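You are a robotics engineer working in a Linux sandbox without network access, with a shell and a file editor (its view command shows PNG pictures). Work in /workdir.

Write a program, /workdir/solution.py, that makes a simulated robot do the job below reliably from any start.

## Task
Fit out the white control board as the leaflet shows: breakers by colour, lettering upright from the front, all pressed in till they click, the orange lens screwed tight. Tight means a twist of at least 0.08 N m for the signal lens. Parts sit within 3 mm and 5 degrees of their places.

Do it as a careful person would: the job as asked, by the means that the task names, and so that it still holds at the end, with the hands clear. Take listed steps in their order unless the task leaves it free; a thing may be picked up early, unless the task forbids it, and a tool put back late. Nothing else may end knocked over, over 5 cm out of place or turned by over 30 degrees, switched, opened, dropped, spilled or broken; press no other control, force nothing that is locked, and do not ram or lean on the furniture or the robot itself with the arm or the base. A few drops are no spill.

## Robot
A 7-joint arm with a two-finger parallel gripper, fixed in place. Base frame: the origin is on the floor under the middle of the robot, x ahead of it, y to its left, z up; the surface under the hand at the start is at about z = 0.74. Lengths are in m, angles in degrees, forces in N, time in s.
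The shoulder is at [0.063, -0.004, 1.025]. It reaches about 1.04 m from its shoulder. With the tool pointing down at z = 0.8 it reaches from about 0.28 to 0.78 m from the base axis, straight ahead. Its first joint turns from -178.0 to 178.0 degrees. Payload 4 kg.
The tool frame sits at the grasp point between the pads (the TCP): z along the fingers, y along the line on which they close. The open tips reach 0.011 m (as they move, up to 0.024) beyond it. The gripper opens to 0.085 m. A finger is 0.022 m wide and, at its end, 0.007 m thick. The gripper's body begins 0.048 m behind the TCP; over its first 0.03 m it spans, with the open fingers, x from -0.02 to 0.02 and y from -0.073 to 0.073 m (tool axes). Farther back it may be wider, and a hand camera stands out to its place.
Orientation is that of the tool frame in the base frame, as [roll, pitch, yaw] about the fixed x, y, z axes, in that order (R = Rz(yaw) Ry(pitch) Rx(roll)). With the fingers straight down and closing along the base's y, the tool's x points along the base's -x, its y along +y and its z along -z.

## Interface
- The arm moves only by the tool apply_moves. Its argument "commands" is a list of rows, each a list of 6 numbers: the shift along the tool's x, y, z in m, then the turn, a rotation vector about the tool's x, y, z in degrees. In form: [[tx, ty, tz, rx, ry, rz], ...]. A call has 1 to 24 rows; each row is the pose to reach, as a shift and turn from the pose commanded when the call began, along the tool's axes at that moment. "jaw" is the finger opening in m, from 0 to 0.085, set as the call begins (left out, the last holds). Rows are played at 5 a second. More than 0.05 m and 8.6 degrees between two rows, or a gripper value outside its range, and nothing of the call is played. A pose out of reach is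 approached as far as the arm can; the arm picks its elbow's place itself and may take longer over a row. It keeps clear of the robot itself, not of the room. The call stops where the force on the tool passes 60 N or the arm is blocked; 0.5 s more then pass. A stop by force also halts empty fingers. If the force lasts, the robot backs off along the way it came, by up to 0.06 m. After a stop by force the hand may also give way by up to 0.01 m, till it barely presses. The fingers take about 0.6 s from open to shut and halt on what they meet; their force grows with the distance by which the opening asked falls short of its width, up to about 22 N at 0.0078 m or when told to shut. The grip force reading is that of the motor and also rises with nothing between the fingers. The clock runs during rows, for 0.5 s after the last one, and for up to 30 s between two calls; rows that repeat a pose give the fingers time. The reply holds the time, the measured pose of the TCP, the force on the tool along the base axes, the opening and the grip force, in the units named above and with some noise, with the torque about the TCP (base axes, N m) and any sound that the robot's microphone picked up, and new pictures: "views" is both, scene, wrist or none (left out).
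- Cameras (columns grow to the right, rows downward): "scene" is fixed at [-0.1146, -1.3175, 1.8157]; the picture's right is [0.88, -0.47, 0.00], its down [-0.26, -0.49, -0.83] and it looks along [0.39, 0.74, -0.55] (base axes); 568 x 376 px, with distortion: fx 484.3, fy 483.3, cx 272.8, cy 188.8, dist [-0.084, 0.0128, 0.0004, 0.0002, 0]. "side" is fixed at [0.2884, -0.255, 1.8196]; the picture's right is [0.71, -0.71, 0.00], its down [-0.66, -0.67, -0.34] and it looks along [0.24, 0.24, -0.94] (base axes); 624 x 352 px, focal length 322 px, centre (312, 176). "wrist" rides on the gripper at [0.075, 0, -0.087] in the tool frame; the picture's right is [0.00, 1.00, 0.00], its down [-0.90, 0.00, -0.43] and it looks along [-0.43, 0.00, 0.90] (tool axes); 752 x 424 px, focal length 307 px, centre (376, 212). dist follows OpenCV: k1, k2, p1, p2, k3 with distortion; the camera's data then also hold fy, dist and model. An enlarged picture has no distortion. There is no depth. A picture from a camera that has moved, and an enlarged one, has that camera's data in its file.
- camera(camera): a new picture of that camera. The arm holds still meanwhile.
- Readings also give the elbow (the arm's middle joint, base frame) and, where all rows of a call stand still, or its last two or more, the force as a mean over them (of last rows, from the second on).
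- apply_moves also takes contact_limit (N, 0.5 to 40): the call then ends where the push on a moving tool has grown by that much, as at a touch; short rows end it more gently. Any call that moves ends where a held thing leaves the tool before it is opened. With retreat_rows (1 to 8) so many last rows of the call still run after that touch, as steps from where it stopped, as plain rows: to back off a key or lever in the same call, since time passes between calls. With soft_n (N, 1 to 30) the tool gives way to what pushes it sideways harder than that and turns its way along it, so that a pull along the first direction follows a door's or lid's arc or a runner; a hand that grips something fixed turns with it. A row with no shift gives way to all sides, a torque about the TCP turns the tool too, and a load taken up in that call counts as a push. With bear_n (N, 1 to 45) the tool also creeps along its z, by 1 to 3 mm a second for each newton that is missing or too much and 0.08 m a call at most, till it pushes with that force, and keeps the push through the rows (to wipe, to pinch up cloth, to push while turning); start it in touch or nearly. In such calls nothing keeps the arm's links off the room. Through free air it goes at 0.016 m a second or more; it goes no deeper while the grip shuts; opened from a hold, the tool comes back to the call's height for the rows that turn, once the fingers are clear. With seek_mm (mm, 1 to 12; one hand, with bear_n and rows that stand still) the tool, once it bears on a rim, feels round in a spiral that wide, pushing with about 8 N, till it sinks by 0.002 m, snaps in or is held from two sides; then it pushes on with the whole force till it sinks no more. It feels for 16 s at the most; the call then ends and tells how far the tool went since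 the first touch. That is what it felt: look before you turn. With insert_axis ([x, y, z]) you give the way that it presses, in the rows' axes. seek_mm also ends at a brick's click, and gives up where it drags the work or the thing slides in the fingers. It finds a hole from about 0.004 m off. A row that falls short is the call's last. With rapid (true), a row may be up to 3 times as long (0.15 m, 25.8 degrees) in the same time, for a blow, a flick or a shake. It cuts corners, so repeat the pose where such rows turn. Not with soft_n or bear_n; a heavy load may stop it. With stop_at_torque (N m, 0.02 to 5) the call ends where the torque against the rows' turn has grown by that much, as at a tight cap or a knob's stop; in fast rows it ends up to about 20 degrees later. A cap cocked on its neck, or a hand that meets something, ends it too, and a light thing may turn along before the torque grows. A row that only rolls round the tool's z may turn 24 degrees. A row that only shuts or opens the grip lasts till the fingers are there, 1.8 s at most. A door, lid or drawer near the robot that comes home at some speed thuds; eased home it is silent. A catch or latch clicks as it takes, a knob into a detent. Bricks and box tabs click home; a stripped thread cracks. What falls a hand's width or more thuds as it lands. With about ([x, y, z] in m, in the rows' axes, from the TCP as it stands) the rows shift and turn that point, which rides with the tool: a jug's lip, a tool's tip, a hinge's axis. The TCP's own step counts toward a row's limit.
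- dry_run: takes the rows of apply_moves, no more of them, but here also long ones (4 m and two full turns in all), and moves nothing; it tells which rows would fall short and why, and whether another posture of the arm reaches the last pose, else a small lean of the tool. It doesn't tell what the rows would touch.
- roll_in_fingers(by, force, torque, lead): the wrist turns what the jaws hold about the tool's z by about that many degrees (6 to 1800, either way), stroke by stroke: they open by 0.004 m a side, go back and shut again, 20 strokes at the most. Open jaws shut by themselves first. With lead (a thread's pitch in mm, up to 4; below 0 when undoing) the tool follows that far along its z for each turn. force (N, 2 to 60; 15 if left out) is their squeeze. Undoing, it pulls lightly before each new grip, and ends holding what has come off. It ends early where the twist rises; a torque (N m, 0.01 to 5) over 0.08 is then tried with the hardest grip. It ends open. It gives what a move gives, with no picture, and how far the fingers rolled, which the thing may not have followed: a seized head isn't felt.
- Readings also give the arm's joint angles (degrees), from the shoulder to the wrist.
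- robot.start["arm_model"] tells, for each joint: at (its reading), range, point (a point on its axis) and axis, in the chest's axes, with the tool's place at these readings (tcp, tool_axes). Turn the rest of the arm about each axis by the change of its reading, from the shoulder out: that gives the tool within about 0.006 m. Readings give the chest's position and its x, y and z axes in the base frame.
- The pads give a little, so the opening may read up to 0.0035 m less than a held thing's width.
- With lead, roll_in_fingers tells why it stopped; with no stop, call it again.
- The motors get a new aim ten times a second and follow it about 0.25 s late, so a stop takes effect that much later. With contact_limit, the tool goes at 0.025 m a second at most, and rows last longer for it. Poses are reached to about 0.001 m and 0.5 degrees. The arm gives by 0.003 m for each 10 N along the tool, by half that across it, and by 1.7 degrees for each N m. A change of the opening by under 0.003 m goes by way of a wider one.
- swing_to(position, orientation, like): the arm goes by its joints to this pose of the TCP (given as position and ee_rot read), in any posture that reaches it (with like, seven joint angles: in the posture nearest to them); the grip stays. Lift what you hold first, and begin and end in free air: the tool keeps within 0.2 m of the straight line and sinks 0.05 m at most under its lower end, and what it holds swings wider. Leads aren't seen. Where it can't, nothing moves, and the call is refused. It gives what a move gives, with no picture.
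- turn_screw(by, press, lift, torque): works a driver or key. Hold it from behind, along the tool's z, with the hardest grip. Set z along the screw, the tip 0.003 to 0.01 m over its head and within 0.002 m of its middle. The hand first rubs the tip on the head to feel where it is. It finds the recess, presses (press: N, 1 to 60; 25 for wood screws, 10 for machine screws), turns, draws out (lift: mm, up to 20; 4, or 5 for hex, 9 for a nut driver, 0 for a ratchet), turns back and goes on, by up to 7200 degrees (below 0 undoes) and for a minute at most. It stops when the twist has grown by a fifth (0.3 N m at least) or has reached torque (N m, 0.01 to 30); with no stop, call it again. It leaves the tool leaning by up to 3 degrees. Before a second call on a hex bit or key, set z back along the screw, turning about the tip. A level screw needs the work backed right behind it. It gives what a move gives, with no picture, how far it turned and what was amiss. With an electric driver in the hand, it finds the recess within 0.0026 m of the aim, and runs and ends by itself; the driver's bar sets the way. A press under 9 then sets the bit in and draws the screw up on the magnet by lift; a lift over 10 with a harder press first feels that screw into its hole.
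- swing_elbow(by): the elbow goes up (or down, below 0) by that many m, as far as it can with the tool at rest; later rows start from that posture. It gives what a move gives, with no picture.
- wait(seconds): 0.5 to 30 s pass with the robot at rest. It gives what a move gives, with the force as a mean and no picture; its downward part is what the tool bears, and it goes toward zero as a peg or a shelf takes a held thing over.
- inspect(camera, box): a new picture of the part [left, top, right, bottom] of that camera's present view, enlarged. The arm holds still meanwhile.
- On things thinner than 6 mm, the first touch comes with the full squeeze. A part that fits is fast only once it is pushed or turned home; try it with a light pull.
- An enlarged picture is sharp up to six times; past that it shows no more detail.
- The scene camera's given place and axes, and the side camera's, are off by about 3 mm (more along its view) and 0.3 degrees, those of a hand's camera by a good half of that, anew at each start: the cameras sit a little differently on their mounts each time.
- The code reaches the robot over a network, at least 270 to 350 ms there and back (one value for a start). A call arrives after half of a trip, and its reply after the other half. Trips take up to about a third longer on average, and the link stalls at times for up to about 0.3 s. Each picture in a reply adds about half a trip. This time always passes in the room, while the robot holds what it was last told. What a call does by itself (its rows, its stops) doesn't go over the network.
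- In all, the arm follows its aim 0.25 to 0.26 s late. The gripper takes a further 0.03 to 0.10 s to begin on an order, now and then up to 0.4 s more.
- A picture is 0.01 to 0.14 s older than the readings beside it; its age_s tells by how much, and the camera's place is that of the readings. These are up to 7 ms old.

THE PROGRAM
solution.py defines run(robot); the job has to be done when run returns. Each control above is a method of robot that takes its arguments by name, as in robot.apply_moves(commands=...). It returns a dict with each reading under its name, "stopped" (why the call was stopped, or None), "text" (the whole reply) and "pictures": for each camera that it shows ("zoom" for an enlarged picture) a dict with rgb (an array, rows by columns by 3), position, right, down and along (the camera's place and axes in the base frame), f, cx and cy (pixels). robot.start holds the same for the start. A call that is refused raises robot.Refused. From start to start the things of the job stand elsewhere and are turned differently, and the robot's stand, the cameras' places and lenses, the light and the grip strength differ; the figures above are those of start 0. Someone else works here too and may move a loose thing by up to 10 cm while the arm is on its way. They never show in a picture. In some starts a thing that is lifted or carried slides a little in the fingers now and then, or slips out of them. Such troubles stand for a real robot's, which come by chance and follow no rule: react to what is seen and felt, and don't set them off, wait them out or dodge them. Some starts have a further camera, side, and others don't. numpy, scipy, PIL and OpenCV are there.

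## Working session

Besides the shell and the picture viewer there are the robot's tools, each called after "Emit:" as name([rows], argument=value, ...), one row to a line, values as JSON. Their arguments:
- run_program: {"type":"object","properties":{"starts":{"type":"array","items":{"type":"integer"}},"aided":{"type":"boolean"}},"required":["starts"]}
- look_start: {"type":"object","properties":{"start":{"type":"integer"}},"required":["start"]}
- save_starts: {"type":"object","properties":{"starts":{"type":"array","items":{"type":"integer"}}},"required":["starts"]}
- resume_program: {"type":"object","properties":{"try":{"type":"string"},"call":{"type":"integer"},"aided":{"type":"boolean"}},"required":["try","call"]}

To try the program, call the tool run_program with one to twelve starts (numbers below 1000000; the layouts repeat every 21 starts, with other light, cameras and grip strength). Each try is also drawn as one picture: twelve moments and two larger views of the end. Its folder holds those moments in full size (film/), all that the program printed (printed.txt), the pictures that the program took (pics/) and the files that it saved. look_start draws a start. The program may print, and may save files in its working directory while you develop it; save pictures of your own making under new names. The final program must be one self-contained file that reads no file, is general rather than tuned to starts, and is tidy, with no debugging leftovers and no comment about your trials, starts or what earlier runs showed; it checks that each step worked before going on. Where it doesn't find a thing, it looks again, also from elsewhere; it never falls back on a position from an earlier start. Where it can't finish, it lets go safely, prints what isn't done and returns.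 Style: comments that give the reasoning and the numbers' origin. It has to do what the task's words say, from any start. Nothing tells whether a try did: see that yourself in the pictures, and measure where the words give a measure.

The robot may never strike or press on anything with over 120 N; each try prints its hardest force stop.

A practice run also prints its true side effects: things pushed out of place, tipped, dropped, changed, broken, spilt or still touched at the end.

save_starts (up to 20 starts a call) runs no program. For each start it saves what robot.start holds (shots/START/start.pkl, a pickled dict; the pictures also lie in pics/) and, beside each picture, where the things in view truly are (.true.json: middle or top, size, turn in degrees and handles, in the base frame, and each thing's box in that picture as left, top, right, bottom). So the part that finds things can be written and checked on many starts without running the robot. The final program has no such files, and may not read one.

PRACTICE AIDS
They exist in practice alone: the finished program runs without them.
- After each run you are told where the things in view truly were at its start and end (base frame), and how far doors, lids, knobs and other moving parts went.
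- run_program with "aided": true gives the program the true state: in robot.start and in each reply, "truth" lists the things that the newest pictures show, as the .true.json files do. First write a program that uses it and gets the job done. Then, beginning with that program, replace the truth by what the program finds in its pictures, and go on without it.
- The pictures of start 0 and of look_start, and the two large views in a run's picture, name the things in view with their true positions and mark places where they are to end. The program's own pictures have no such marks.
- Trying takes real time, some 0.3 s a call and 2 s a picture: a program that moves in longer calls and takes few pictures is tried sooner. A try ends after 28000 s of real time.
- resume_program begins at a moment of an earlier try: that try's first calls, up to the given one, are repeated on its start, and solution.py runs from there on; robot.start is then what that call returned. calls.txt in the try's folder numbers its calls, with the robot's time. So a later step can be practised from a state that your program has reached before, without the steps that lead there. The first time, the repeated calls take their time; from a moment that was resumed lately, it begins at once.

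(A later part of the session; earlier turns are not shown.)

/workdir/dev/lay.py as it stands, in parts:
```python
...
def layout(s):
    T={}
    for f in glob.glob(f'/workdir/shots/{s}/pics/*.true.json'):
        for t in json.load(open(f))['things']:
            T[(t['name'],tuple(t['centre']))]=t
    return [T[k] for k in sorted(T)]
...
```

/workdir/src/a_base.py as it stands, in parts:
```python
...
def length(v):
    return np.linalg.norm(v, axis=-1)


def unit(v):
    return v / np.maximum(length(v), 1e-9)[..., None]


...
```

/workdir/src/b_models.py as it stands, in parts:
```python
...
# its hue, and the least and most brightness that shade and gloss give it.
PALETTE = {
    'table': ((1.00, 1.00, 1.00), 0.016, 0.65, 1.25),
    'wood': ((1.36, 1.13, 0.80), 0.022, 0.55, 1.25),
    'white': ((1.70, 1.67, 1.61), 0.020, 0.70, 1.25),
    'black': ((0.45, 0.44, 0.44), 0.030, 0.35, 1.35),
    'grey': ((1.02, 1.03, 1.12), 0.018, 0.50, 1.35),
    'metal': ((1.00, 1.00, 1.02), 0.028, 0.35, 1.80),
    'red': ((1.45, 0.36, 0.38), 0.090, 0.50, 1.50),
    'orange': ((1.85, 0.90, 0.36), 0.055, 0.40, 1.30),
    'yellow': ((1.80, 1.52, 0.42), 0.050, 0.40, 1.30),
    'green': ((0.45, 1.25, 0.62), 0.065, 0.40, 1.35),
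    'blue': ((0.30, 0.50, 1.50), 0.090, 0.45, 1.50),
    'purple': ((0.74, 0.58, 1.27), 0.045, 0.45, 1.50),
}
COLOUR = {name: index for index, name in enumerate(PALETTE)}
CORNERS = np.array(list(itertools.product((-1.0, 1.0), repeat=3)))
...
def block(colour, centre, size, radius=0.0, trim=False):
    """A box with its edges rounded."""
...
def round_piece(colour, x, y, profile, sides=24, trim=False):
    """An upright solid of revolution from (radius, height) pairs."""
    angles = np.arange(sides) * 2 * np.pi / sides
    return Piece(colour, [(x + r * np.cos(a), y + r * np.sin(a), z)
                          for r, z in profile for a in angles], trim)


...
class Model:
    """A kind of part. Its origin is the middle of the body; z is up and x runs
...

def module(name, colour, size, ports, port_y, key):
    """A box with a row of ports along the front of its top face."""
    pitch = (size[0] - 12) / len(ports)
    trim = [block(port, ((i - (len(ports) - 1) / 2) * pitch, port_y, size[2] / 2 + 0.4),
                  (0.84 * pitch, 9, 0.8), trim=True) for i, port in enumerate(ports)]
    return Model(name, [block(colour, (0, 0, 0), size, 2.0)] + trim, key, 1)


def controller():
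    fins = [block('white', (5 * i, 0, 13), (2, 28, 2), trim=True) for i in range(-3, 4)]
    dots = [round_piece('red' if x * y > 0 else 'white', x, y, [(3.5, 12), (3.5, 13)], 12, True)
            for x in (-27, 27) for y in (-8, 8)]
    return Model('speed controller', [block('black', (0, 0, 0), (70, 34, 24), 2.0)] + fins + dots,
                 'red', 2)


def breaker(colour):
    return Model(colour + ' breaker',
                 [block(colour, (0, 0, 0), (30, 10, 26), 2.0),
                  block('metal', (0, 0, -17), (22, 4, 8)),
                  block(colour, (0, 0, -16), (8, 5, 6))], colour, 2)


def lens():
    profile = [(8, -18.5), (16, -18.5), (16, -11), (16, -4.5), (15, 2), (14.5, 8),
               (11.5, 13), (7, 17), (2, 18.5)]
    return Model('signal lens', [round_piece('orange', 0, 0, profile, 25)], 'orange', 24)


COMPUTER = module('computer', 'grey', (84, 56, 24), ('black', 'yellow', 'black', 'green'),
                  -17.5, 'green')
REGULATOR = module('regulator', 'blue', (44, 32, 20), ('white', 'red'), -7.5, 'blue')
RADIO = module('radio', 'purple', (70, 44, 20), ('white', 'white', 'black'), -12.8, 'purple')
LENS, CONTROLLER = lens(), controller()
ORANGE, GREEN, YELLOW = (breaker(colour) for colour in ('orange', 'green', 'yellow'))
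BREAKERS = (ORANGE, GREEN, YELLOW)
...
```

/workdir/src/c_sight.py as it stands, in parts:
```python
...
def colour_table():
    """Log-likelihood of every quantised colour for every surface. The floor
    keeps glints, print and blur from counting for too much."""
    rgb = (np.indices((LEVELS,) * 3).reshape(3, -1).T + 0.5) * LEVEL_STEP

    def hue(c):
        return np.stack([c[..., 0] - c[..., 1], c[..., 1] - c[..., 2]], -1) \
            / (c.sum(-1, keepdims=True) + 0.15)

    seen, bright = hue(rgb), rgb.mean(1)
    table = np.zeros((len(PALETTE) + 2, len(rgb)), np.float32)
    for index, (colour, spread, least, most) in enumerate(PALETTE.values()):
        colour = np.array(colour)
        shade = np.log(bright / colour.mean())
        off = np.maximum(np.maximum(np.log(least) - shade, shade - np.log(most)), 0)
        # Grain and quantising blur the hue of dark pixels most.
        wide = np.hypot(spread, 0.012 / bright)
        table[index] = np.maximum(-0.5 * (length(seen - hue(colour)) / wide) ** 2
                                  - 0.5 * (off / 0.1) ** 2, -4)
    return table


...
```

```bash
cd /workdir; cat dev/rec.py dev/lg.py dev/lay.py dev/t1.py dev/t6.py dev/e5.py
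```

```text
# ---- dev only
import pickle as _pk, time as _time
class _Rec:
    def __init__(s, robot):
        s._r = robot; s.Refused = robot.Refused; s._n = 0; s._f = open('log.pkl', 'wb'); s.truth = None
        s.start = s._keep('start', {}, robot.start)
    def _keep(s, name, kw, r):
        q = dict(r)
        if r.get('pictures'):
            q['pictures'] = {k: dict(v, rgb=cv2.imencode('.png', v['rgb'])[1].tobytes()) for k, v in r['pictures'].items() if k in ('wrist', 'zoom')}
        _pk.dump((name, kw, q), s._f); s._f.flush(); s._n += 1
        if r.get('truth'): s.truth = r['truth']
        return {k: v for k, v in r.items() if k != 'truth'}
    def mark(s, *a):
        _pk.dump(('mark', a, {}), s._f); s._f.flush()
    def __getattr__(s, name):
        f = getattr(s._r, name)
        return lambda **kw: s._keep(name, kw, f(**kw))
_run = run
def run(robot):
    t = _time.time(); c = _time.process_time()
    r = _Rec(robot)
    try: _run(r)
    finally: print('calls', r._n, 'real %.0f cpu %.0f' % (_time.time() - t, _time.process_time() - c))
import pickle,cv2,numpy as np,glob
np.set_printoptions(precision=2,suppress=True,linewidth=160)
def load(d,pics=True):
    if not str(d).startswith('/'): d=sorted(glob.glob(f'/workdir/runs/*_start{d}'))[-1] if str(d).isdigit() else '/workdir/runs/'+d
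    out=[]
    with open(d+'/log.pkl','rb') as f:
        while True:
            try: n,kw,r=pickle.load(f)
            except EOFError: break
            if pics and r.get('pictures'):
                for v in r['pictures'].values(): v['rgb']=cv2.imdecode(np.frombuffer(v['rgb'],np.uint8),1)
            out.append((n,kw,r))
    return out
def marked(L,name):
    return [(L[i][1][1:],next(x[2] for x in L[i+1:] if x[2].get('pictures'))) for i in range(len(L)) if L[i][0]=='mark' and L[i][1][0]==name]
def mont(ims,nc,fn='/workdir/m.png',size=None):
    size=size or ims[0].shape[1::-1]
    ims=[cv2.resize(im,size,interpolation=cv2.INTER_AREA) if im.shape[1::-1]!=tuple(size) else im for im in ims]
    while len(ims)%nc: ims.append(np.zeros_like(ims[0]))
    cv2.imwrite(fn,np.vstack([np.hstack(ims[i:i+nc]) for i in range(0,len(ims),nc)])[...,::-1])
import json,glob,pickle,sys,numpy as np
def layout(s):
    T={}
    for f in glob.glob(f'/workdir/shots/{s}/pics/*.true.json'):
        for t in json.load(open(f))['things']:
            T[(t['name'],tuple(t['centre']))]=t
    return [T[k] for k in sorted(T)]
def boardB(T):
    br=[t for t in T if 'breaker' in t['name'] and t['tilt']==0 and t['yaw']==-90 and abs(t['centre'][2]-.77)<.0011]
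    x=np.median([t['centre'][0] for t in br])+0.068
    ym=np.mean([max(t['centre'][1] for t in br),min(t['centre'][1] for t in br)])
    off={'gre':[.275],'yel':[.355],'ora':[.235,.315]}
    c=[t['centre'][1]-np.sign(t['centre'][1]-ym)*off[t['name'][:3]][0] for t in br if t['name'][:3]!='ora']
    return np.array([x,np.median(c)])
if __name__=='__main__':
  for s in range(21):
    T=layout(s); B=boardB(T)
    o=[]
    for t in T:
        if 'breaker' in t['name'] and t['tilt']==0 and t['yaw']==-90 and abs(t['centre'][2]-.77)<.0011: continue
        n=t['name'].split(); n=(n[0][0].upper() if 'breaker' in t['name'] else n[1][:3])
        c=np.array(t['centre'])
        o.append(f"{n}({(c[0]-B[0])*1e3:.0f},{(c[1]-B[1])*1e3:.0f},{c[2]*1e3-700:.0f} y{t['yaw']:.0f}"+(f" t{t['tilt']}" if t['tilt'] else '')+')')
    print(s,len(T),B.round(3),' '.join(o))
import sys,time,glob; sys.path.insert(0,'/workdir/dev')
from lg import *
for f in sorted(glob.glob('/workdir/src/[a-h]_*.py')): exec(open(f).read())
def tool(r): return pose(Rotation.from_euler('xyz', r['ee_rot'], degrees=True).as_matrix(), 1000*np.array(r['position']))
def mk(r,mount): return View(r['pictures']['wrist'],tool(r),1000*r['opening'],mount)
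def calib(L,show=True):
    r=L[0][2]; p=r['pictures']['wrist']; mount=pose(p=camera_axes(p).T@(1000*(p['position']-r['position'])))
    t=time.time(); hv=mk(marked(L,'high')[0][1],mount); sc,board=spot_board(hv); b0=board; t1=time.time()
    V=[hv]+[mk(r,mount) for _,r in marked(L,'survey')]
    tint=hv.settle(board,Boxes(),None)
    for v in V[1:]: v.settle(board,Boxes(),tint)
    board,mount,sh=calibrate(V,board,mount)
    B=[kw[1:] for n,kw,r in L if n=='mark' and kw[0]=='B'][0]
    if show: print('%.2f'%sc,b0[:2,3]-B,board[:3,3]-[*B,759],'%.2f'%turn_vector(board[:3,:3])[2],(inverse(V[1].tool)@V[1].pose)[:3,3],turn_vector(mount[:3,:3]),'%.2f'%sh,'%.1f %.1f'%(t1-t,time.time()-t1))
    return V,board,mount,tint
if __name__=='__main__':
    for s in range(21,40): print(s,end=' '); calib(load(s))
def overlay(v,items,box=None,k=3,reach=None):
    box=(0,0,*v.size) if box is None else box
    box=[int(b) for b in box]; pad=cv2.copyMakeBorder(v.rgb,300,300,300,300,0)
    im=cv2.resize(pad[box[1]+300:box[3]+300,box[0]+300:box[2]+300],None,fx=k,fy=k,interpolation=cv2.INTER_CUBIC)
    for pieces,T in items:
        P,N,C=outline(v,pieces,T,2.5); uv=v.project(place(T,P))[0]
        for p in ((uv+.5-box[:2])*k-.5): cv2.circle(im,tuple(np.round(p*8).astype(int)),8,(0,255,255),-1,cv2.LINE_AA,3)
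    return im
from lay import layout
def short(n): return n.split()[0][0].upper() if 'breaker' in n else n.split()[-1][:3]
def errs(part,TR):
    m=part.model; mid=place(part.pose,np.array([[0,0,-4. if m in BREAKERS else 0]]))[0]
    c=[t for t in TR if short(t['name'])==short(m.name)]
    if not c: return None,np.ones(3)*99,99,99
    t=min(c,key=lambda t:length(mid-np.array(t['centre'])*1e3))
    R=part.pose[:3,:3]; tilt=angle_between(R[:,2],EZ); x=R[:,1] if m in BREAKERS else R[:,0]
    dy=wrap(np.degrees(np.arctan2(x[1],x[0]))-t['yaw']); 
    if len(m.twins)>1: dy=wrap(2*dy)/2
    if m.is_round or t['tilt']>40: dy=0
    return t,mid-np.array(t['centre'])*1e3,dy,tilt-t['tilt']
def world_of(s,L=None):
    L=L or load(s); V,board,mount,tint=calib(L,False); leaf=find_leaflet(V,board)
    for v in V: v.settle(board,leaf,tint)
    return World(board,leaf),V,mount,tint,L
def model_of(t): return next(m for m in KINDS if short(m.name)==short(t['name']))
def truth_pose(t):
    m=model_of(t); c=np.array(t['centre'])*1e3
    if m in BREAKERS: return pose(about(EZ,t['yaw']+90),c+[0,0,4])
    return pose(about(EZ,t['yaw']),[c[0],c[1],t['foot_top_z'][0]*1e3-m.foot])
def closeviews(L,W,mount,tint):
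    out=[]
    for (t,),r in marked(L,'close'):
        v=mk(r,mount); v.settle(W.board,W.leaflet,tint); out.append((t,v))
    return out
def crop(v,P,items,mm=55,px=330):
    uv,d=v.project(P); h=mm*v.f/d; box=np.round([uv[0]-h,uv[1]-h,uv[0]+h,uv[1]+h])
    return cv2.resize(overlay(v,items,box,px/(2*h)*1.0),(px,px))
from t1 import *
for s in map(int,sys.argv[1:]):
    W,V,mount,tint,L=world_of(s); TR=layout(s%21); t0=time.time(); log=[]
    f0=W.fit
    def fit(model,*a,**k):
        r=f0(model,*a,**k); log.append((short(model.name),W.last,r and r[1])); return r
    W.fit=fit
    for m in KINDS: W.search(m,V)
    print(s,'found',len(W.parts),'leaf %.0f'%(W.leaflet.poses[0,1,3]-W.board[1,3]),'t %.1f'%(time.time()-t0),'fits',len(log),'missing',[m.name for m in KINDS if W.missing(m)])
    for n,q,p in log:
        if p in W.parts:
            t,e,dy,dt=errs(p,TR)
            if length(e)>2 or abs(dy)>3 or abs(dt)>4 or q[1]<.55 or q[2]<.6: print('   ',n,np.array(q),e,'%.0f %.0f'%(dy,dt),t['tilt'],len(p.views))
        elif q[1]>.35 and q[2]>.4: print('    rej',n,np.array(q),p and errs(p,TR)[1])
CAMP=np.array([75.,0,-87])
def run(robot):
    a=Arm(robot); T=robot.truth
    def go(G,**kw):
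        G=within_reach(G); path=within_reach(line(a.aim,G,a.roll)); s=a.play(path,**kw)
        d=difference(G,a.pose); j=a.reply['joint angles']; b,r=wrist_joints(G)
        print('go',s,'%.1f %.1f'%d,'j3 %.0f j6 %.0f/%.0f j7 %.0f/%.0f'%(j[2],j[5],b,j[6],r)) if d[0]>4 or s else robot.mark('joints',j,b,r)
    a.shift([0,0,max(0,1100-a.pose[2,3])])
    R=tool_down(-180,-25); robot.mark('high'); go(pose(R,np.array([620,0,1270])-R@CAMP),hold=2,picture=True)
    br=[t for t in T if 'breaker' in t['name'] and t['tilt']==0 and t['yaw']==-90 and abs(t['centre'][2]-.77)<.0011]
    x=np.median([t['centre'][0] for t in br])+0.068
    ym=np.mean([max(t['centre'][1] for t in br),min(t['centre'][1] for t in br)])
    y=np.median([t['centre'][1]-np.sign(t['centre'][1]-ym)*{'gre':.275,'yel':.355}[t['name'][:3]] for t in br if t['name'][:3]!='ora'])
    C=np.array([x*1e3+48,y*1e3,758]); robot.mark('B',x*1e3,y*1e3)
    for k,(dx,dy,h,yaw,pit) in enumerate([(-20,320,360,-90,-20),(-20,80,340,-90,-15),(-60,0,330,-180,-12),(-20,-80,340,-270,-15),(-20,-320,360,-270,-20)]):
        R=tool_down(yaw,pit); robot.mark('survey',k); go(pose(R,C+[dx,dy,h]-R@CAMP),hold=2,picture=True)
        if k==3:
            c=a.reply['pictures']['wrist']; d=(C+[185,-125,30])/1e3-c['position']; u,v=376+306.8*(d@c['right'])/(d@c['along']),212+306.8*(d@c['down'])/(d@c['along'])
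            robot.mark('leaf'); robot.inspect(camera='wrist',box=[max(0,u-94),max(0,v-53),max(0,u-94)+188,max(0,v-53)+106])
    odd=[t for t in T if t['tilt']>0 or 'breaker' not in t['name']]
    for k,t in enumerate(sorted(odd,key=lambda t:t['centre'][1])):
        P=np.array(t['centre'])*1e3; az=np.degrees(np.arctan2(P[1],P[0]))
        yaw=min([t['yaw']+180*i for i in range(-3,3)],key=lambda y:abs(y-az+180)) if 'breaker' not in t['name'] else az-180
        G=pose(tool_down(yaw),P+[0,0,105])
        out=unit(P*[1,1,0])
        while length(wrist_of(G))>REACH: G=turned(G,turn(swing(-EZ,out)/90*2),P)
        if k and abs(P[1]-last[1])>250: go(pose(a.pose[:3,:3],[500,a.pose[1,3],950])); go(pose(G[:3,:3],[500,P[1],950]))
        last=P
        robot.mark('close',t); go(G,hold=2,picture=True,jaw=85 if 'comp' in t['name'] else 55)
        if k==2:
            def er(): return (a.pose[:3,3]-a.aim[:3,3]).round(1).tolist()
            e=[er()]
            for i in range(3): a.move(a.aim,hold=1); e.append(er())
            robot.mark('still',e); e=[]
            for i in range(3): a.note(robot.wait(seconds=1)); e.append(er())
            robot.mark('wait',e); e=[]
            for i in range(4): a.shift([0.3,0,0],hold=1); e.append(er())
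            robot.mark('small',e); e=[]
            for i in range(4): a.shift([0,0,-3],hold=1,contact_limit=5); e.append(er())
            robot.mark('contact',e); e=[]
            for i in range(4): a.shift([0,0,3],hold=1); e.append(er())
            robot.mark('up',e)
            robot.mark('dry',robot.dry_run(commands=[[0,0,0.01,0,0,0]]),robot.dry_run(commands=[[0,0,-0.9,0,0,0]]))
```

View /workdir/start0/pics/000_scene.png

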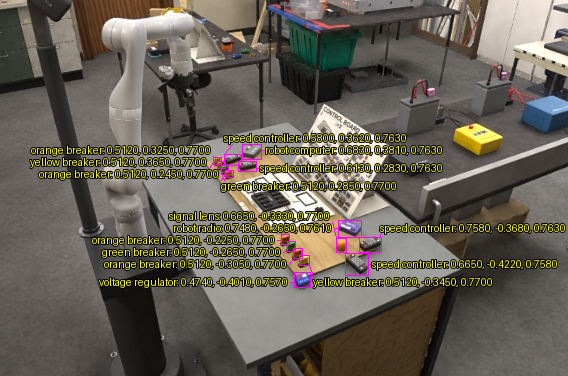

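```bash
cd /workdir/dev; python3 lay.py; cat t7.py t8.py; python3 -c "
from lay import *
for t in layout(1): print(t)
"
```

```text
0 16 [0.58 0.01] com(103,371,63 y-143) rad(168,-275,61 y-63) len(85,-343,70 y16) con(-0,352,63 y11) con(33,273,63 y-4) con(85,-432,58 y-79 t10) con(178,-378,63 y1) reg(-106,-411,57 y179 t30)
1 16 [ 0.68 -0.04] G(-66,255,68 y-78) O(-58,199,56 y138 t90) com(43,272,63 y104) rad(5,-413,59 y-131 t13) len(86,-362,70 y86) con(-155,-293,52 y89) con(-128,-147,59 y-106 t16) con(-75,427,59 y-41 t11) con(220,305,52 y-94) reg(-127,-369,56 y86 t24)
2 16 [ 0.58 -0.04] com(9,261,63 y100) rad(-46,-425,50 y4) len(60,-355,70 y-90) con(-158,-171,52 y46) con(-154,87,52 y-92) con(-123,-324,58 y-90 t27) con(-112,415,58 y36 t26) reg(205,-274,57 y-64 t18)
3 16 [0.58 0.21] G(-75,296,63 y90 t53) O(-68,318,71 y-90 t13) com(-65,443,58 y-49 t7) rad(184,-334,61 y57) len(105,-367,70 y-160) con(-163,-150,52 y-99) con(-159,-1,52 y93) con(24,342,63 y-14) con(48,-428,52 y-176) reg(-151,-226,50 y78)
4 16 [ 0.58 -0.09] O(-88,210,56 y-123 t90) com(53,386,63 y47) rad(-43,-443,50 y-124) len(60,-355,70 y-90) con(-162,37,52 y67) con(-152,-343,52 y88) con(37,293,63 y-15) con(172,297,63 y130) reg(226,-252,50 y175)
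5 16 [ 0.58 -0.09] O(-54,206,56 y-104 t90) com(116,386,63 y131) rad(-151,-148,56 y-39 t8) len(56,-364,70 y36) con(-155,-229,52 y175) con(28,285,63 y146) con(37,-234,63 y149) con(129,262,63 y-104) reg(-158,-343,50 y51) Y(-30,-355,56 y-180 t90)
6 16 [ 0.58 -0.09] G(-59,296,63 y-90 t53) O(-68,318,71 y-90 t14) O(-52,213,56 y-177 t90) com(123,368,63 y-171) rad(104,-437,56 y114 t9) len(60,-355,70 y-90) con(-148,-246,52 y-104) con(-146,290,58 y-143 t9) con(16,429,52 y160) con(235,-356,52 y8) reg(215,-255,55 y-114 t22) Y(-57,-373,68 y88)
7 16 [ 0.58 -0.09] G(-68,-274,71 y-88 t5) O(-61,-204,56 y93 t90) O(-55,-295,64 y-88 t49) com(-60,418,60 y90 t11) rad(216,-296,57 y117 t11) len(60,-355,70 y-90) con(-144,401,52 y-140) con(-136,251,52 y91) con(-117,-415,58 y152 t23) con(192,-430,52 y165) reg(52,-418,57 y79 t17)
8 16 [ 0.58 -0.19] com(181,273,63 y-132) rad(-136,-125,56 y104 t18) len(156,-358,70 y88) con(-162,-351,52 y-4) con(-161,58,52 y9) con(73,370,63 y-20) con(92,-425,59 y51 t11) reg(-55,-430,50 y80) Y(-92,379,56 y-99 t90) Y(-85,-383,56 y-93 t90)
9 16 [ 0.63 -0.09] O(-53,206,56 y-38 t90) com(47,398,63 y103) rad(161,-373,61 y56) len(80,-342,70 y33) con(-162,-80,52 y-145) con(-160,297,52 y-66) con(-116,436,52 y143) con(71,-421,52 y-5) reg(-125,-378,57 y-116 t18)
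10 16 [ 0.58 -0.09] com(-110,443,52 y28) rad(125,-234,61 y42) len(60,-355,70 y-90) con(-138,-382,52 y-77) con(-135,204,52 y-92) con(23,414,60 y44 t14) con(220,-389,58 y126 t10) reg(42,-247,61 y58)
11 16 [0.58 0.11] com(21,270,63 y156) rad(197,-302,60 y160 t15) len(115,-374,70 y-43) con(-167,-345,52 y54) con(-60,409,61 y21 t19) con(34,-396,63 y20) con(161,361,63 y165) reg(217,-404,50 y-107)
12 16 [ 0.58 -0.14] O(-123,338,50 y177 t107) com(183,318,63 y35) rad(-146,-203,56 y-13 t9) len(50,-359,70 y152) con(-163,-118,52 y-58) con(-75,439,52 y47) con(10,436,58 y71 t10) con(186,-276,63 y120) reg(17,-265,61 y-150)
13 16 [0.58 0.01] com(188,297,63 y105) rad(-95,-443,50 y127) len(60,-355,70 y-90) con(-164,-146,52 y143) con(-133,365,59 y55 t12) con(7,-445,52 y106) con(40,362,63 y10) reg(102,-228,61 y133) Y(-48,-422,45 y-141 t90)
14 16 [0.58 0.11] O(-85,195,56 y-106 t90) com(27,409,61 y160 t14) rad(-161,-249,50 y-27) len(60,-355,70 y-90) con(-158,45,52 y92) con(69,-236,63 y-135) con(90,-430,58 y103 t10) con(145,365,63 y122) reg(238,-252,50 y-22)
15 16 [ 0.58 -0.09] G(-68,-278,71 y-90 t14) O(-63,-256,63 y-90 t53) com(164,348,63 y-141) rad(193,-267,61 y-53 t17) len(43,-340,70 y68) con(-135,-421,52 y-4) con(-59,414,58 y-180 t25) con(39,237,63 y84) con(112,-396,63 y81) reg(232,-368,50 y106)
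16 16 [0.58 0.11] com(168,284,63 y-45) rad(27,-443,50 y148) len(136,-360,70 y92) con(-152,-95,52 y-44) con(-56,-436,58 y-105 t10) con(16,256,63 y-68) con(63,389,63 y-140) reg(-156,-238,50 y87) Y(-31,347,56 y176 t90)
17 16 [0.58 0.01] com(179,281,63 y10) rad(231,-304,50 y-22) len(113,-346,70 y-66) con(-167,237,52 y-92) con(-115,-418,59 y115 t28) con(83,316,63 y-174) con(133,-277,63 y-174) reg(-25,-441,50 y66)
18 16 [ 0.58 -0.09] O(-165,258,45 y-175 t90) com(138,303,63 y5) rad(-51,-440,56 y-127 t10) len(60,-355,70 y-90) con(-160,-289,52 y91) con(-11,-259,63 y65) con(-0,260,63 y-86) con(32,379,63 y-12) reg(171,-327,61 y45)
19 16 [ 0.58 -0.09] com(11,387,63 y32) rad(58,-235,61 y91) len(60,-355,70 y-90) con(-144,275,52 y-59) con(-46,-454,52 y-49) con(122,377,63 y-144) con(131,-429,58 y35 t11) reg(209,-282,50 y88)
20 16 [ 0.58 -0.04] O(-61,205,56 y126 t90) com(-158,219,58 y-42 t7) rad(212,-417,57 y-75 t13) len(60,-355,70 y-90) con(-149,-206,52 y-47) con(1,393,63 y22) con(120,233,63 y-69) con(221,-316,52 y-100) reg(21,-425,56 y40 t13)
from t1 import *
ims=[]
for s in (32,30):
    W,V,mount,tint,L=world_of(s)
    for t,v in closeviews(L,W,mount,tint):
        if t['tilt']==0:
            m=model_of(t); T=truth_pose(t); ims.append(crop(v,T[:3,3],[(m.pieces,T)],length(m.half)+3,380))
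        if 'lens' in t['name']: ims.append(crop(V[0],T[:3,3],[(m.pieces,T)],length(m.half)+3,380)); ims.append(crop(V[3],T[:3,3],[(m.pieces,T)],length(m.half)+3,380))
mont(ims[:15],5)
from t1 import *
import pickle,os
D=[]
for s in (25,27,29,30,32,33,36,39,26,21,22,24,28,31):
    W,V,mount,tint,L=world_of(s); TR=layout(s%21); CV=[v for t,v in closeviews(L,W,mount,tint)]
    flat=[t for t in TR if t['tilt']==0]; W.parts=[Part(model_of(t),truth_pose(t),[]) for t in flat]
    for p in W.parts: D.append((s,p.model,p.pose,W.best_views(V+CV,p.centre,4),W.obstacles(p).near(p.centre,90),W.scenes,p))
# palette
from collections import defaultdict
C=defaultdict(list)
for s,m,T,views,bl,sc,p in D:
    for v,lab in sc(views[:3],p):
        P=place(T,m.spots); N=m.normals@T[:3,:3].T; uv=v.project(P)[0]; ok=v.shows(uv)&(np.sum(N*unit(v.eye-P),1)>.3)&~bl.hide(v.eye,P,.5)
        if m is CONTROLLER: ok&=(np.abs(m.spots[:,0])>18)|(m.spots[:,2]<0)|(m.spot_colours==2)
        for c in set(m.spot_colours[ok]):
            k=ok&(m.spot_colours==c); C[(list(PALETTE)[c],short(m.name))].append(v.sample(v.image,uv[k][None])[0])
    v=views[0]
    for c in (0,1,2,3):
        x=v.image[::9,::9][v.scenery[::9,::9]==c]; C[(list(PALETTE)[c],'bg')].append(x)
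for k in sorted(C):
    x=np.vstack(C[k]); h=np.c_[x[:,0]-x[:,1],x[:,1]-x[:,2]]/(x.sum(1)+.15)[:,None]; c=np.array(PALETTE[k[0]][0]); med=np.median(x/x.mean(1)[:,None],0)*c.mean()
    print(k,len(x),'now',c,'med',med,'hue sd',(np.diff(np.percentile(h,[10,90],axis=0),axis=0)[0]/2.56*100),'bright',np.percentile(x.mean(1)/c.mean(),[3,10,50,90,97]),'fit %.2f'%np.mean(LIKELIHOOD[COLOUR[k[0]],colour_codes(x)]>-3))
def modb(m):
    def b(L,Wd,H,r,span,ratio,py,pd,ph):
        n=len(m.pieces)-1; pit=span/n
        return [block(list(PALETTE)[m.pieces[0].colour],(0,0,H/2+m.foot),(L,Wd,H),r)]+[block(list(PALETTE)[p.colour],((i-(n-1)/2)*pit,py,H+m.foot+ph/2),(pit-ratio,pd,ph),trim=True) for i,p in enumerate(m.pieces[1:])]
    return b,[*(2*m.half),2,2*m.half[0]-12,2.7,m.pieces[1].centre[1],9,.8]
def conb(L,Wd,H,r,dx,dy,dr,dh): return [block('black',(0,0,H/2-12),(L,Wd,H),r)]+[round_piece('red' if x*y>0 else 'white',x,y,[(dr,H-12),(dr,H-12+dh)],12,True) for x in (-dx,dx) for y in (-dy,dy)]
def brk(c): return lambda Wd,Th,top,r: [block(c,(0,0,(top-13)/2),(Wd,Th,top+13),r)]
def lenb(r0,r1,r2,r3,r4,r5,top): return [round_piece('orange',0,0,[(r0,-18.5),(r1,-6.5),(r2,4),(r3,9),(r4,13),(r5,16.5),(1,top)],25)]
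for m,(b,x) in [(m,modb(m)) for m in (COMPUTER,RADIO,REGULATOR)]+[(CONTROLLER,(conb,[70,34,20,2,27,8,3.5,1])),(LENS,(lenb,[16,16,15.5,14.5,12,8,18.5]))]+[(m,(brk(m.name.split()[0]),[30,10,13,2])) for m in BREAKERS]:
    x=np.array(x,float); I=[[T.copy(),views[:3],bl] for s,mm,T,views,bl,_,_ in D if mm is m][:30]
    for it,reach in enumerate((3,2,1.5,1)):
        pc=b(*x); pert=[b(*(x+.1*e)) for e in np.eye(len(x))]; N=np.eye(len(x)+1)*.5; g=np.zeros(len(x)+1); ag=[]; st=[]
        for i in I:
            Js=[];os_=[];ws=[]
            for v in i[1]:
                P,sl,off,w,a=edge_terms(v,pc,i[0],reach,i[2],2)
                if not len(P): continue
                loc=place(inverse(i[0]),P); n=sl@i[0][:3,:3]
                k=np.argmin([length(np.maximum(np.abs(loc-p.centre)-p.half,0))-1e-3*p.trim for p in pc],0)
                h=lambda pcs: np.array([(n@p.cloud.T).max(1) for p in pcs])[k,np.arange(len(k))]
                h0=h(pc); Js.append(np.c_[motion_columns(P,sl,i[0][:3,3])[:,[0,1,5]],np.array([(h(q)-h0)/.1 for q in pert]).T,np.ones(len(k))*.01]); os_.append(off); ws.append(w); ag+=list(a>.3)
            J=np.vstack(Js);o=np.concatenate(os_);w=np.concatenate(ws); A=(J.T*w)@J; c=(J.T*w)@o; A[:3,:3]+=np.eye(3)*5
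            Ai=np.linalg.inv(A[:3,:3]); N+=A[3:,3:]-A[3:,:3]@Ai@A[:3,3:]; g+=c[3:]-A[3:,:3]@Ai@c[:3]; st.append((Ai,A[:3,3:],c[:3]))
        N[-1,-1]+=1e9; d=np.linalg.solve(N,g); x+=d[:-1]
        for i,(Ai,Bm,c) in zip(I,st): e=Ai@(c-Bm@d); i[0]=nudged(i[0],np.r_[e[:2],0,0,0,e[2]])
    print(m.name,len(I),x,'share %.2f'%np.mean(ag))
{'name': 'green breaker', 'centre': [0.612, -0.315, 0.77], 'size': [0.01, 0.03, 0.034], 'yaw': -90.0, 'tilt': 0, 'foot_top_z': [0.753, 0.787], 'box': [354, 261, 369, 278]}
{'name': 'green breaker', 'centre': [0.614, 0.215, 0.768], 'size': [0.01, 0.03, 0.034], 'yaw': -78.0, 'tilt': 0, 'foot_top_z': [0.751, 0.785], 'box': [204, 151, 215, 166]}
{'name': 'orange breaker', 'centre': [0.612, -0.355, 0.77], 'size': [0.01, 0.03, 0.034], 'yaw': -90.0, 'tilt': 0, 'foot_top_z': [0.753, 0.787], 'box': [371, 272, 386, 290]}
{'name': 'orange breaker', 'centre': [0.612, -0.275, 0.77], 'size': [0.01, 0.03, 0.034], 'yaw': -90.0, 'tilt': 0, 'foot_top_z': [0.753, 0.787], 'box': [340, 249, 354, 267]}
{'name': 'orange breaker', 'centre': [0.612, 0.275, 0.77], 'size': [0.01, 0.03, 0.034], 'yaw': -90.0, 'tilt': 0, 'foot_top_z': [0.753, 0.787], 'box': [191, 142, 202, 155]}
{'name': 'orange breaker', 'centre': [0.622, 0.159, 0.756], 'size': [0.01, 0.03, 0.034], 'yaw': 138.0, 'tilt': 90, 'foot_top_z': [0.751, 0.761], 'box': [218, 166, 233, 176]}
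{'name': 'robot computer', 'centre': [0.723, 0.232, 0.763], 'size': [0.084, 0.056, 0.024], 'yaw': 104.0, 'tilt': 0, 'foot_top_z': [0.751, 0.775], 'box': [221, 133, 256, 156]}
{'name': 'robot radio', 'centre': [0.685, -0.453, 0.759], 'size': [0.07, 0.044, 0.02], 'yaw': -131.0, 'tilt': 13, 'foot_top_z': [0.74, 0.778], 'box': [425, 278, 459, 316]}
{'name': 'signal lens', 'centre': [0.766, -0.402, 0.77], 'size': [0.032, 0.032, 0.037], 'yaw': 86.0, 'tilt': 0, 'foot_top_z': [0.751, 0.788], 'box': [433, 248, 452, 270]}
{'name': 'speed controller', 'centre': [0.525, -0.333, 0.752], 'size': [0.07, 0.034, 0.024], 'yaw': 89.0, 'tilt': 0, 'foot_top_z': [0.74, 0.764], 'box': [318, 289, 357, 325]}
{'name': 'speed controller', 'centre': [0.552, -0.187, 0.759], 'size': [0.07, 0.034, 0.024], 'yaw': -106.0, 'tilt': 16, 'foot_top_z': [0.74, 0.778], 'box': [281, 237, 310, 272]}
{'name': 'speed controller', 'centre': [0.605, 0.387, 0.759], 'size': [0.07, 0.034, 0.024], 'yaw': -41.0, 'tilt': 11, 'foot_top_z': [0.74, 0.777], 'box': [161, 133, 188, 146]}
{'name': 'speed controller', 'centre': [0.9, 0.265, 0.752], 'size': [0.07, 0.034, 0.024], 'yaw': -94.0, 'tilt': 0, 'foot_top_z': [0.74, 0.764], 'box': [267, 117, 289, 133]}
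{'name': 'voltage regulator', 'centre': [0.553, -0.409, 0.756], 'size': [0.044, 0.032, 0.02], 'yaw': 86.0, 'tilt': 24, 'foot_top_z': [0.74, 0.771], 'box': [364, 306, 394, 338]}
{'name': 'yellow breaker', 'centre': [0.612, -0.395, 0.77], 'size': [0.01, 0.03, 0.034], 'yaw': -90.0, 'tilt': 0, 'foot_top_z': [0.753, 0.787], 'box': [387, 284, 403, 303]}
{'name': 'yellow breaker', 'centre': [0.612, 0.315, 0.77], 'size': [0.01, 0.03, 0.034], 'yaw': -90.0, 'tilt': 0, 'foot_top_z': [0.753, 0.787], 'box': [183, 137, 195, 148]}
```

```bash
cd /workdir && python3 - <<'E'
import re
p='src/b_models.py'; s=open(p).read()
a=s.index("PALETTE = {"); b=s.index("COLOUR = ")
s=s[:a]+'''PALETTE = {
    'table': ((1.00, 1.00, 1.00), 0.016, 0.65, 1.25),
    'wood': ((1.36, 1.13, 0.80), 0.022, 0.55, 1.25),
    'white': ((1.70, 1.67, 1.61), 0.020, 0.62, 1.25),
    'black': ((0.45, 0.44, 0.44), 0.030, 0.30, 1.50),
    'grey': ((1.03, 1.04, 1.10), 0.018, 0.40, 1.35),
    'metal': ((1.00, 1.00, 1.02), 0.028, 0.35, 1.80),
    'red': ((1.32, 0.42, 0.46), 0.060, 0.50, 1.50),
    'orange': ((1.86, 0.94, 0.32), 0.045, 0.33, 1.40),
    'yellow': ((1.88, 1.50, 0.36), 0.042, 0.33, 1.40),
    'green': ((0.54, 1.20, 0.59), 0.050, 0.33, 1.45),
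    'blue': ((0.42, 0.57, 1.32), 0.055, 0.35, 1.50),
    'purple': ((0.77, 0.64, 1.18), 0.035, 0.35, 1.50),
}
'''+s[b:]
s=s.replace('''def module(name, colour, size, ports, port_y, key):
    """A box with a row of ports along the front of its top face."""
    pitch = (size[0] - 12) / len(ports)
    trim = [block(port, ((i - (len(ports) - 1) / 2) * pitch, port_y, size[2] / 2 + 0.4),
                  (0.84 * pitch, 9, 0.8), trim=True) for i, port in enumerate(ports)]
    return Model(name, [block(colour, (0, 0, 0), size, 2.0)] + trim, key, 1)
''','''def module(name, colour, size, ports, key):
    """A box with a row of ports along the front of its top face."""
    pitch = (size[0] - 12) / len(ports)
    trim = [block(port, ((i - (len(ports) - 1) / 2) * pitch, 9 - size[1] / 2, size[2] / 2 + 0.5),
                  (pitch - 3, 9, 1), trim=True) for i, port in enumerate(ports)]
    return Model(name, [block(colour, (0, 0, 0), size, 2.7)] + trim, key, 1)
''')
a=s.index("def controller():"); b=s.index("ORANGE, GREEN, YELLOW =")
s=s[:a]+'''def controller():
    fins = [block('metal', (5 * i, 0, 12), (2, 28, 4), trim=True) for i in range(-3, 4)]
    dots = [round_piece('red' if x * y > 0 else 'metal', x, y, [(3.5, 10), (3.5, 11.5)], 12, True)
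            for x in (-27, 27) for y in (-8, 8)]
    return Model('speed controller', [block('black', (0, 0, 0), (70, 34, 20), 2.5)] + fins + dots,
                 'red', 2)


def breaker(colour):
    return Model(colour + ' breaker',
                 [block(colour, (0, 0, 0), (30, 10, 26), 1.8),
                  block('metal', (0, 0, -17), (22, 4, 8)),
                  block(colour, (0, 0, -16), (8, 5, 6))], colour, 2)


def lens():
    profile = [(8, -18.5), (16, -18.5), (16, -12), (16, -6.5), (15.6, -1), (15.2, 4), (15, 9),
               (13.2, 13), (9.2, 16.5), (2, 18.5)]
    return Model('signal lens', [round_piece('orange', 0, 0, profile, 25)], 'orange', 24)


COMPUTER = module('computer', 'grey', (84, 56, 24), ('black', 'yellow', 'black', 'green'), 'green')
REGULATOR = module('regulator', 'blue', (44, 32, 20), ('white', 'red'), 'blue')
RADIO = module('radio', 'purple', (70, 44, 20), ('white', 'white', 'black'), 'purple')
LENS, CONTROLLER = lens(), controller()
'''+s[b:]
open(p,'w').write(s)

p='src/c_sight.py'; s=open(p).read()
old=s[s.index("        # Grain and quantising blur the hue of dark pixels most."):s.index("    return table\n")]
new='''        # Grain and quantising blur the hue of dark pixels most, and gloss and
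        # blur change how strong a colour is by about a fifth.
        wide = np.hypot(spread, 0.012 / bright)
        shift, strength = seen - hue(colour), length(hue(colour))
        paler = shift @ unit(hue(colour))
        miss = ((length(shift) ** 2 - paler ** 2) / wide ** 2
                + paler ** 2 / (wide ** 2 + (0.2 * strength) ** 2))
        table[index] = np.maximum(-0.5 * miss - 0.5 * (off / 0.1) ** 2, -4)
'''
s=s.replace(old,new); open(p,'w').write(s)
p='dev/t1.py'; s=open(p).read()
s=s.replace("-4. if m in BREAKERS else 0]]","-4. if m in BREAKERS else 2 if m is CONTROLLER else 0]]")
open(p,'w').write(s)
E
cd dev; (OMP_NUM_THREADS=1 python3 t6.py 21 22 23 24 25 26 27 28 29 > /tmp/a.txt &  OMP_NUM_THREADS=1 python3 t6.py 30 31 32 33 34 36 37 38 39 > /tmp/b.txt; wait); cat /tmp/a.txt /tmp/b.txt
```

```text
21 found 15 leaf -2 t 9.9 fits 29 missing ['signal lens']
    rej len [3.36 0.35 0.98] None
    O [3.78 0.4  0.83] [152.98 -25.95  -8.12] -19 64 0 3
    O [3.98 0.6  0.88] [ 0.22 -0.11 -1.59] -1 6 0 3
    rej O [3.69 0.64 0.89] [ 0.58  0.64 -0.45]
    Y [3.65 0.77 0.88] [ 0.28  1.67 -0.56] -1 4 0 3
22 found 15 leaf -0 t 12.9 fits 37 missing ['speed controller']
    rej rad [5.62 0.84 0.88] [-0.34 -0.2  -1.02]
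    O [4.11 0.68 0.88] [-0.35 -0.63 -0.72] -0 5 0 3
    rej O [3.9  0.76 0.89] [ 0.    0.03 -0.51]
    Y [3.97 0.75 0.93] [-0.09 -0.59  0.59] 0 4 0 3
    Y [3.67 0.81 0.92] [-0.04  1.1  -0.26] -0 5 0 3
23 found 14 leaf 10 t 14.6 fits 46 missing ['signal lens', 'speed controller']
    rad [4.53 0.53 0.83] [ 1.01 -0.51 -0.72] 0 1 0 2
    rej rad [3.91 0.43 0.83] [0.71 0.38 0.82]
    rej len [2.62 0.36 0.99] None
    con [1.72 0.53 0.75] [-0.84 -0.79 -6.94] 3 127 27 3
    rej con [0.74 0.37 0.91] None
    rej O [3.15 0.46 0.84] [128.06 -38.57  -1.35]
    O [4.09 0.67 0.86] [ 0.13 -0.54 -1.68] -1 7 0 3
    G [3.37 0.65 0.79] [0.8  0.6  8.94] 1 177 0 2
    Y [3.92 0.83 0.92] [ 0.58  1.11 -0.1 ] -0 4 0 3
24 found 16 leaf -0 t 10.2 fits 31 missing []
    com [2.11 0.73 0.96] [-0.8   1.77 -6.67] 0 1 7 1
    len [2.56 0.67 0.63] [-0.66  1.07 -8.03] 0 176 0 2
    O [3.53 0.61 0.89] [ 0.17  0.06 -0.43] -3 5 0 3
    G [2.95 0.54 0.76] [0.88 0.2  0.31] 0 1 0 3
    G [4.28 0.7  0.87] [ 0.41  1.34 -2.48] 0 11 53 3
25 found 16 leaf 20 t 9.3 fits 29 missing []
    rej rad [5.08 0.62 0.91] [-0.33  0.09 -0.88]
    len [2.25 0.44 0.65] [-0.37  2.47 -6.08] 0 98 0 3
    O [4.31 0.81 0.88] [-0.27 -0.2  -1.12] -1 5 0 3
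    O [3.21 0.61 0.75] [ 0.69 -0.58  0.8 ] 1 175 0 2
    Y [2.27 0.61 0.8 ] [-0.29 -0.73 -9.02] -1 10 0 2
26 found 15 leaf 0 t 10.7 fits 32 missing ['yellow breaker']
    rej com [0.67 0.38 0.98] None
    com [4.39 0.68 0.89] [ 0.44  0.21 -2.65] 0 1 0 2
    rad [5.51 0.76 0.97] [-0.33 -0.76 -2.79] 0 -1 8 1
    len [2.35 0.42 0.97] [ 0.18 -2.99 -5.96] 0 62 0 3
    rej O [2.72 0.37 0.73] None
    O [2.84 0.42 0.73] [0.12 0.93 0.08] -0 177 0 2
27 found 15 leaf 16 t 10.3 fits 33 missing ['signal lens']
    com [4.97 0.62 0.9 ] [ 0.51  1.07 -2.28] 1 3 0 2
    rej reg [5.5  0.86 0.91] [ 0.46  0.12 -0.16]
    rej len [3.69 0.39 0.98] None
    con [2.97 0.86 0.83] [-0.88 -1.39 -2.44] 0 0 0 2
    con [2.4  0.47 0.84] [ 0.19 -0.52  0.4 ] 1 5 0 2
    rej O [3.69 0.4  0.86] None
    O [4.21 0.73 0.86] [-0.01 -0.27 -1.25] -0 6 0 3
    O [4.27 0.73 0.93] [0.56 0.87 0.45] -0 4 0 3
    G [4.49 0.76 0.88] [-0.22 -0.3  -0.91] 0 12 53 2
28 found 15 leaf -8 t 11.3 fits 35 missing ['speed controller']
    rej com [0.83 0.39 0.85] None
    com [2.31 0.66 0.88] [ 0.43  0.67 -3.54] -0 1 11 2
    len [4.39 0.85 1.  ] [ 0.1   0.59 -0.32] 0 5 0 3
    con [2.67 0.79 0.77] [-0.06  0.79 -2.51] -0 1 0 3
    rej con [2.72 0.78 0.88] [ 0.15  0.55 -2.24]
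    O [5.01 0.48 0.92] [ 0.84  0.54 -0.37] 0 -6 90 3
    G [3.39 0.76 0.87] [ 0.02 -0.03 -2.29] -1 0 5 3
    Y [3.13 0.92 0.92] [ 0.49  1.72 -1.61] -2 3 0 2
29 found 14 leaf -0 t 12.5 fits 39 missing ['signal lens', 'orange breaker']
    com [3.84 0.77 0.91] [ 0.47 -0.54 -2.04] 0 1 0 2
    reg [5.41 0.75 0.93] [-0.61 -1.37 -4.73] -1 2 0 1
    rej reg [4.3  0.76 0.85] [-0.47 -0.88 -3.37]
    rej reg [4.48 0.75 0.9 ] [-0.06  0.15  0.1 ]
    rej len [3.03 0.35 0.88] None
    con [3.6  0.77 0.88] [ 0.45 -0.7  -4.12] 0 -0 11 1
    con [1.9  0.86 0.64] [-0.19 -0.18 -5.1 ] -0 178 0 3
    O [4.31 0.78 0.87] [-0.18 -0.8  -1.18] -1 4 0 3
    rej O [2.8  0.36 0.67] None
    Y [3.79 0.69 0.8 ] [-0.12 -0.27  0.78] 0 7 90 2
    rej Y [3.01 0.68 0.79] [-0.08 -0.28  0.82]
30 found 16 leaf 14 t 11.0 fits 31 missing []
    com [3.93 0.63 0.91] [ 0.85 -0.41 -1.88] -0 2 0 2
    len [3.96 0.45 0.96] [ 0.86 -3.11 -1.5 ] 0 49 0 3
    O [4.25 0.76 0.88] [ 0.4  -1.12 -1.21] -1 5 0 3
    Y [3.57 0.67 0.93] [ 0.81  0.71 -0.81] -3 4 0 3
31 found 14 leaf -22 t 11.4 fits 36 missing ['signal lens', 'speed controller']
    com [1.98 0.53 0.91] [-0.61  1.27 -3.29] -1 3 0 2
    rej len [3.28 0.37 0.98] None
    con [1.63 0.54 0.57] [-0.75  0.28  0.46] 1 -1 14 2
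    rej O [3.44 0.36 0.88] None
    O [3.04 0.58 0.76] [0.23 0.24 3.31] -0 3 0 2
    G [3.51 0.55 0.8 ] [0.65 0.65 0.02] 1 3 0 3
    G [2.49 0.49 0.68] [0.38 0.54 8.95] 3 177 0 2
    Y [2.98 0.57 0.82] [ 0.48 -1.49  0.11] -1 8 0 2
32 found 16 leaf -8 t 10.8 fits 32 missing []
    com [5.14 0.65 0.89] [ 0.82  0.71 -2.27] 0 4 0 3
    rej len [3.92 0.53 0.98] [-2.16  0.81  1.05]
    len [4.62 0.78 0.95] [ 0.46 -0.52 -0.67] 0 7 0 2
    rej O [3.76 0.68 0.88] [ 0.75 -0.34 -0.48]
33 found 15 leaf 16 t 9.8 fits 30 missing ['signal lens']
    con [4.5  0.84 0.92] [-1.23 -0.27 -3.02] -1 1 0 1
    con [4.18 0.85 0.91] [-0.69  0.85 -2.44] 0 0 0 1
    rej O [3.36 0.42 0.85] [118.01 -45.14  -8.37]
    O [4.4  0.77 0.86] [ 0.07 -0.52 -1.64] -1 5 0 3
    rej O [4.4  0.75 0.84] [ 0.41 -0.36 -1.02]
    Y [2.93 0.48 0.7 ] [ 0.91 -1.97 -2.48] -1 10 0 2
34 found 15 leaf 18 t 12.4 fits 37 missing ['speed controller']
    rej com [0.67 0.39 0.98] None
    rad [5.6  0.67 0.9 ] [-0.45 -1.27 -1.68] -0 1 0 2
    rej rad [4.42 0.69 0.89] [-0.11 -0.35 -0.01]
    len [3.76 0.63 0.96] [-0.38 -0.4  -0.17] 0 11 0 3
    O [4.24 0.78 0.88] [ 0.12 -1.02 -1.11] -0 4 0 3
    rej Y [5.07 0.69 0.91] [-0.93 -1.3  -0.91]
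36 found 16 leaf 42 t 9.0 fits 30 missing []
    com [4.87 0.73 0.91] [ 0.42 -0.04 -1.99] 0 1 0 2
    rej rad [4.92 0.87 0.87] [ 0.07 -1.22 -1.9 ]
    len [2.92 0.48 0.84] [ 0.53 -3.56  0.31] 0 40 0 3
    rej len [4.25 0.35 0.91] None
    O [4.83 0.59 0.94] [-0.37  0.05 -0.96] 0 12 53 3
    O [4.32 0.8  0.83] [-0.22 -0.98 -1.71] -1 5 0 3
    rej O [1.64 0.8  0.66] [110.13 -20.64  -9.29]
    Y [4.05 0.82 0.92] [ 0.03 -1.15 -0.36] 1 5 0 3
    Y [2.92 0.59 0.93] [ 0.24 -1.19 -7.85] -0 7 0 2
37 found 15 leaf -6 t 11.2 fits 34 missing ['signal lens']
    O [3.68 0.73 0.88] [ 0.35 -0.7  -1.58] -1 5 0 2
    rej O [1.93 0.38 0.77] None
    Y [2.98 0.64 0.89] [0.82 2.02 0.69] -0 5 0 2
    Y [2.89 0.51 0.62] [0.45 0.66 0.07] 0 -0 90 3
    rej Y [2.88 0.51 0.63] [0.46 0.57 0.14]
38 found 15 leaf 6 t 12.9 fits 36 missing ['speed controller']
    com [3.9  0.65 0.89] [ 0.03  0.16 -2.34] 0 1 0 2
    con [1.88 0.64 0.68] [-0.5  0.4 -6.7] 0 179 0 2
    rej con [2.81 0.36 0.87] None
    O [4.11 0.74 0.88] [ 0.3  -0.47 -1.57] -0 4 0 3
    rej O [3.58 0.62 0.9 ] [ 0.15  0.72 -1.52]
    G [3.17 0.6  0.79] [ 0.29 -1.63 -0.72] -1 6 0 3
39 found 16 leaf 0 t 9.5 fits 30 missing []
    rej com [0.67 0.38 1.  ] None
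    len [2.6  0.49 0.94] [  0.87  -3.06 -11.54] 0 88 0 3
    O [3.31 0.62 0.81] [0.16 0.47 7.24] 1 179 0 2
    rej O [4.14 0.68 0.91] [ 0.08  0.95 -1.58]
```

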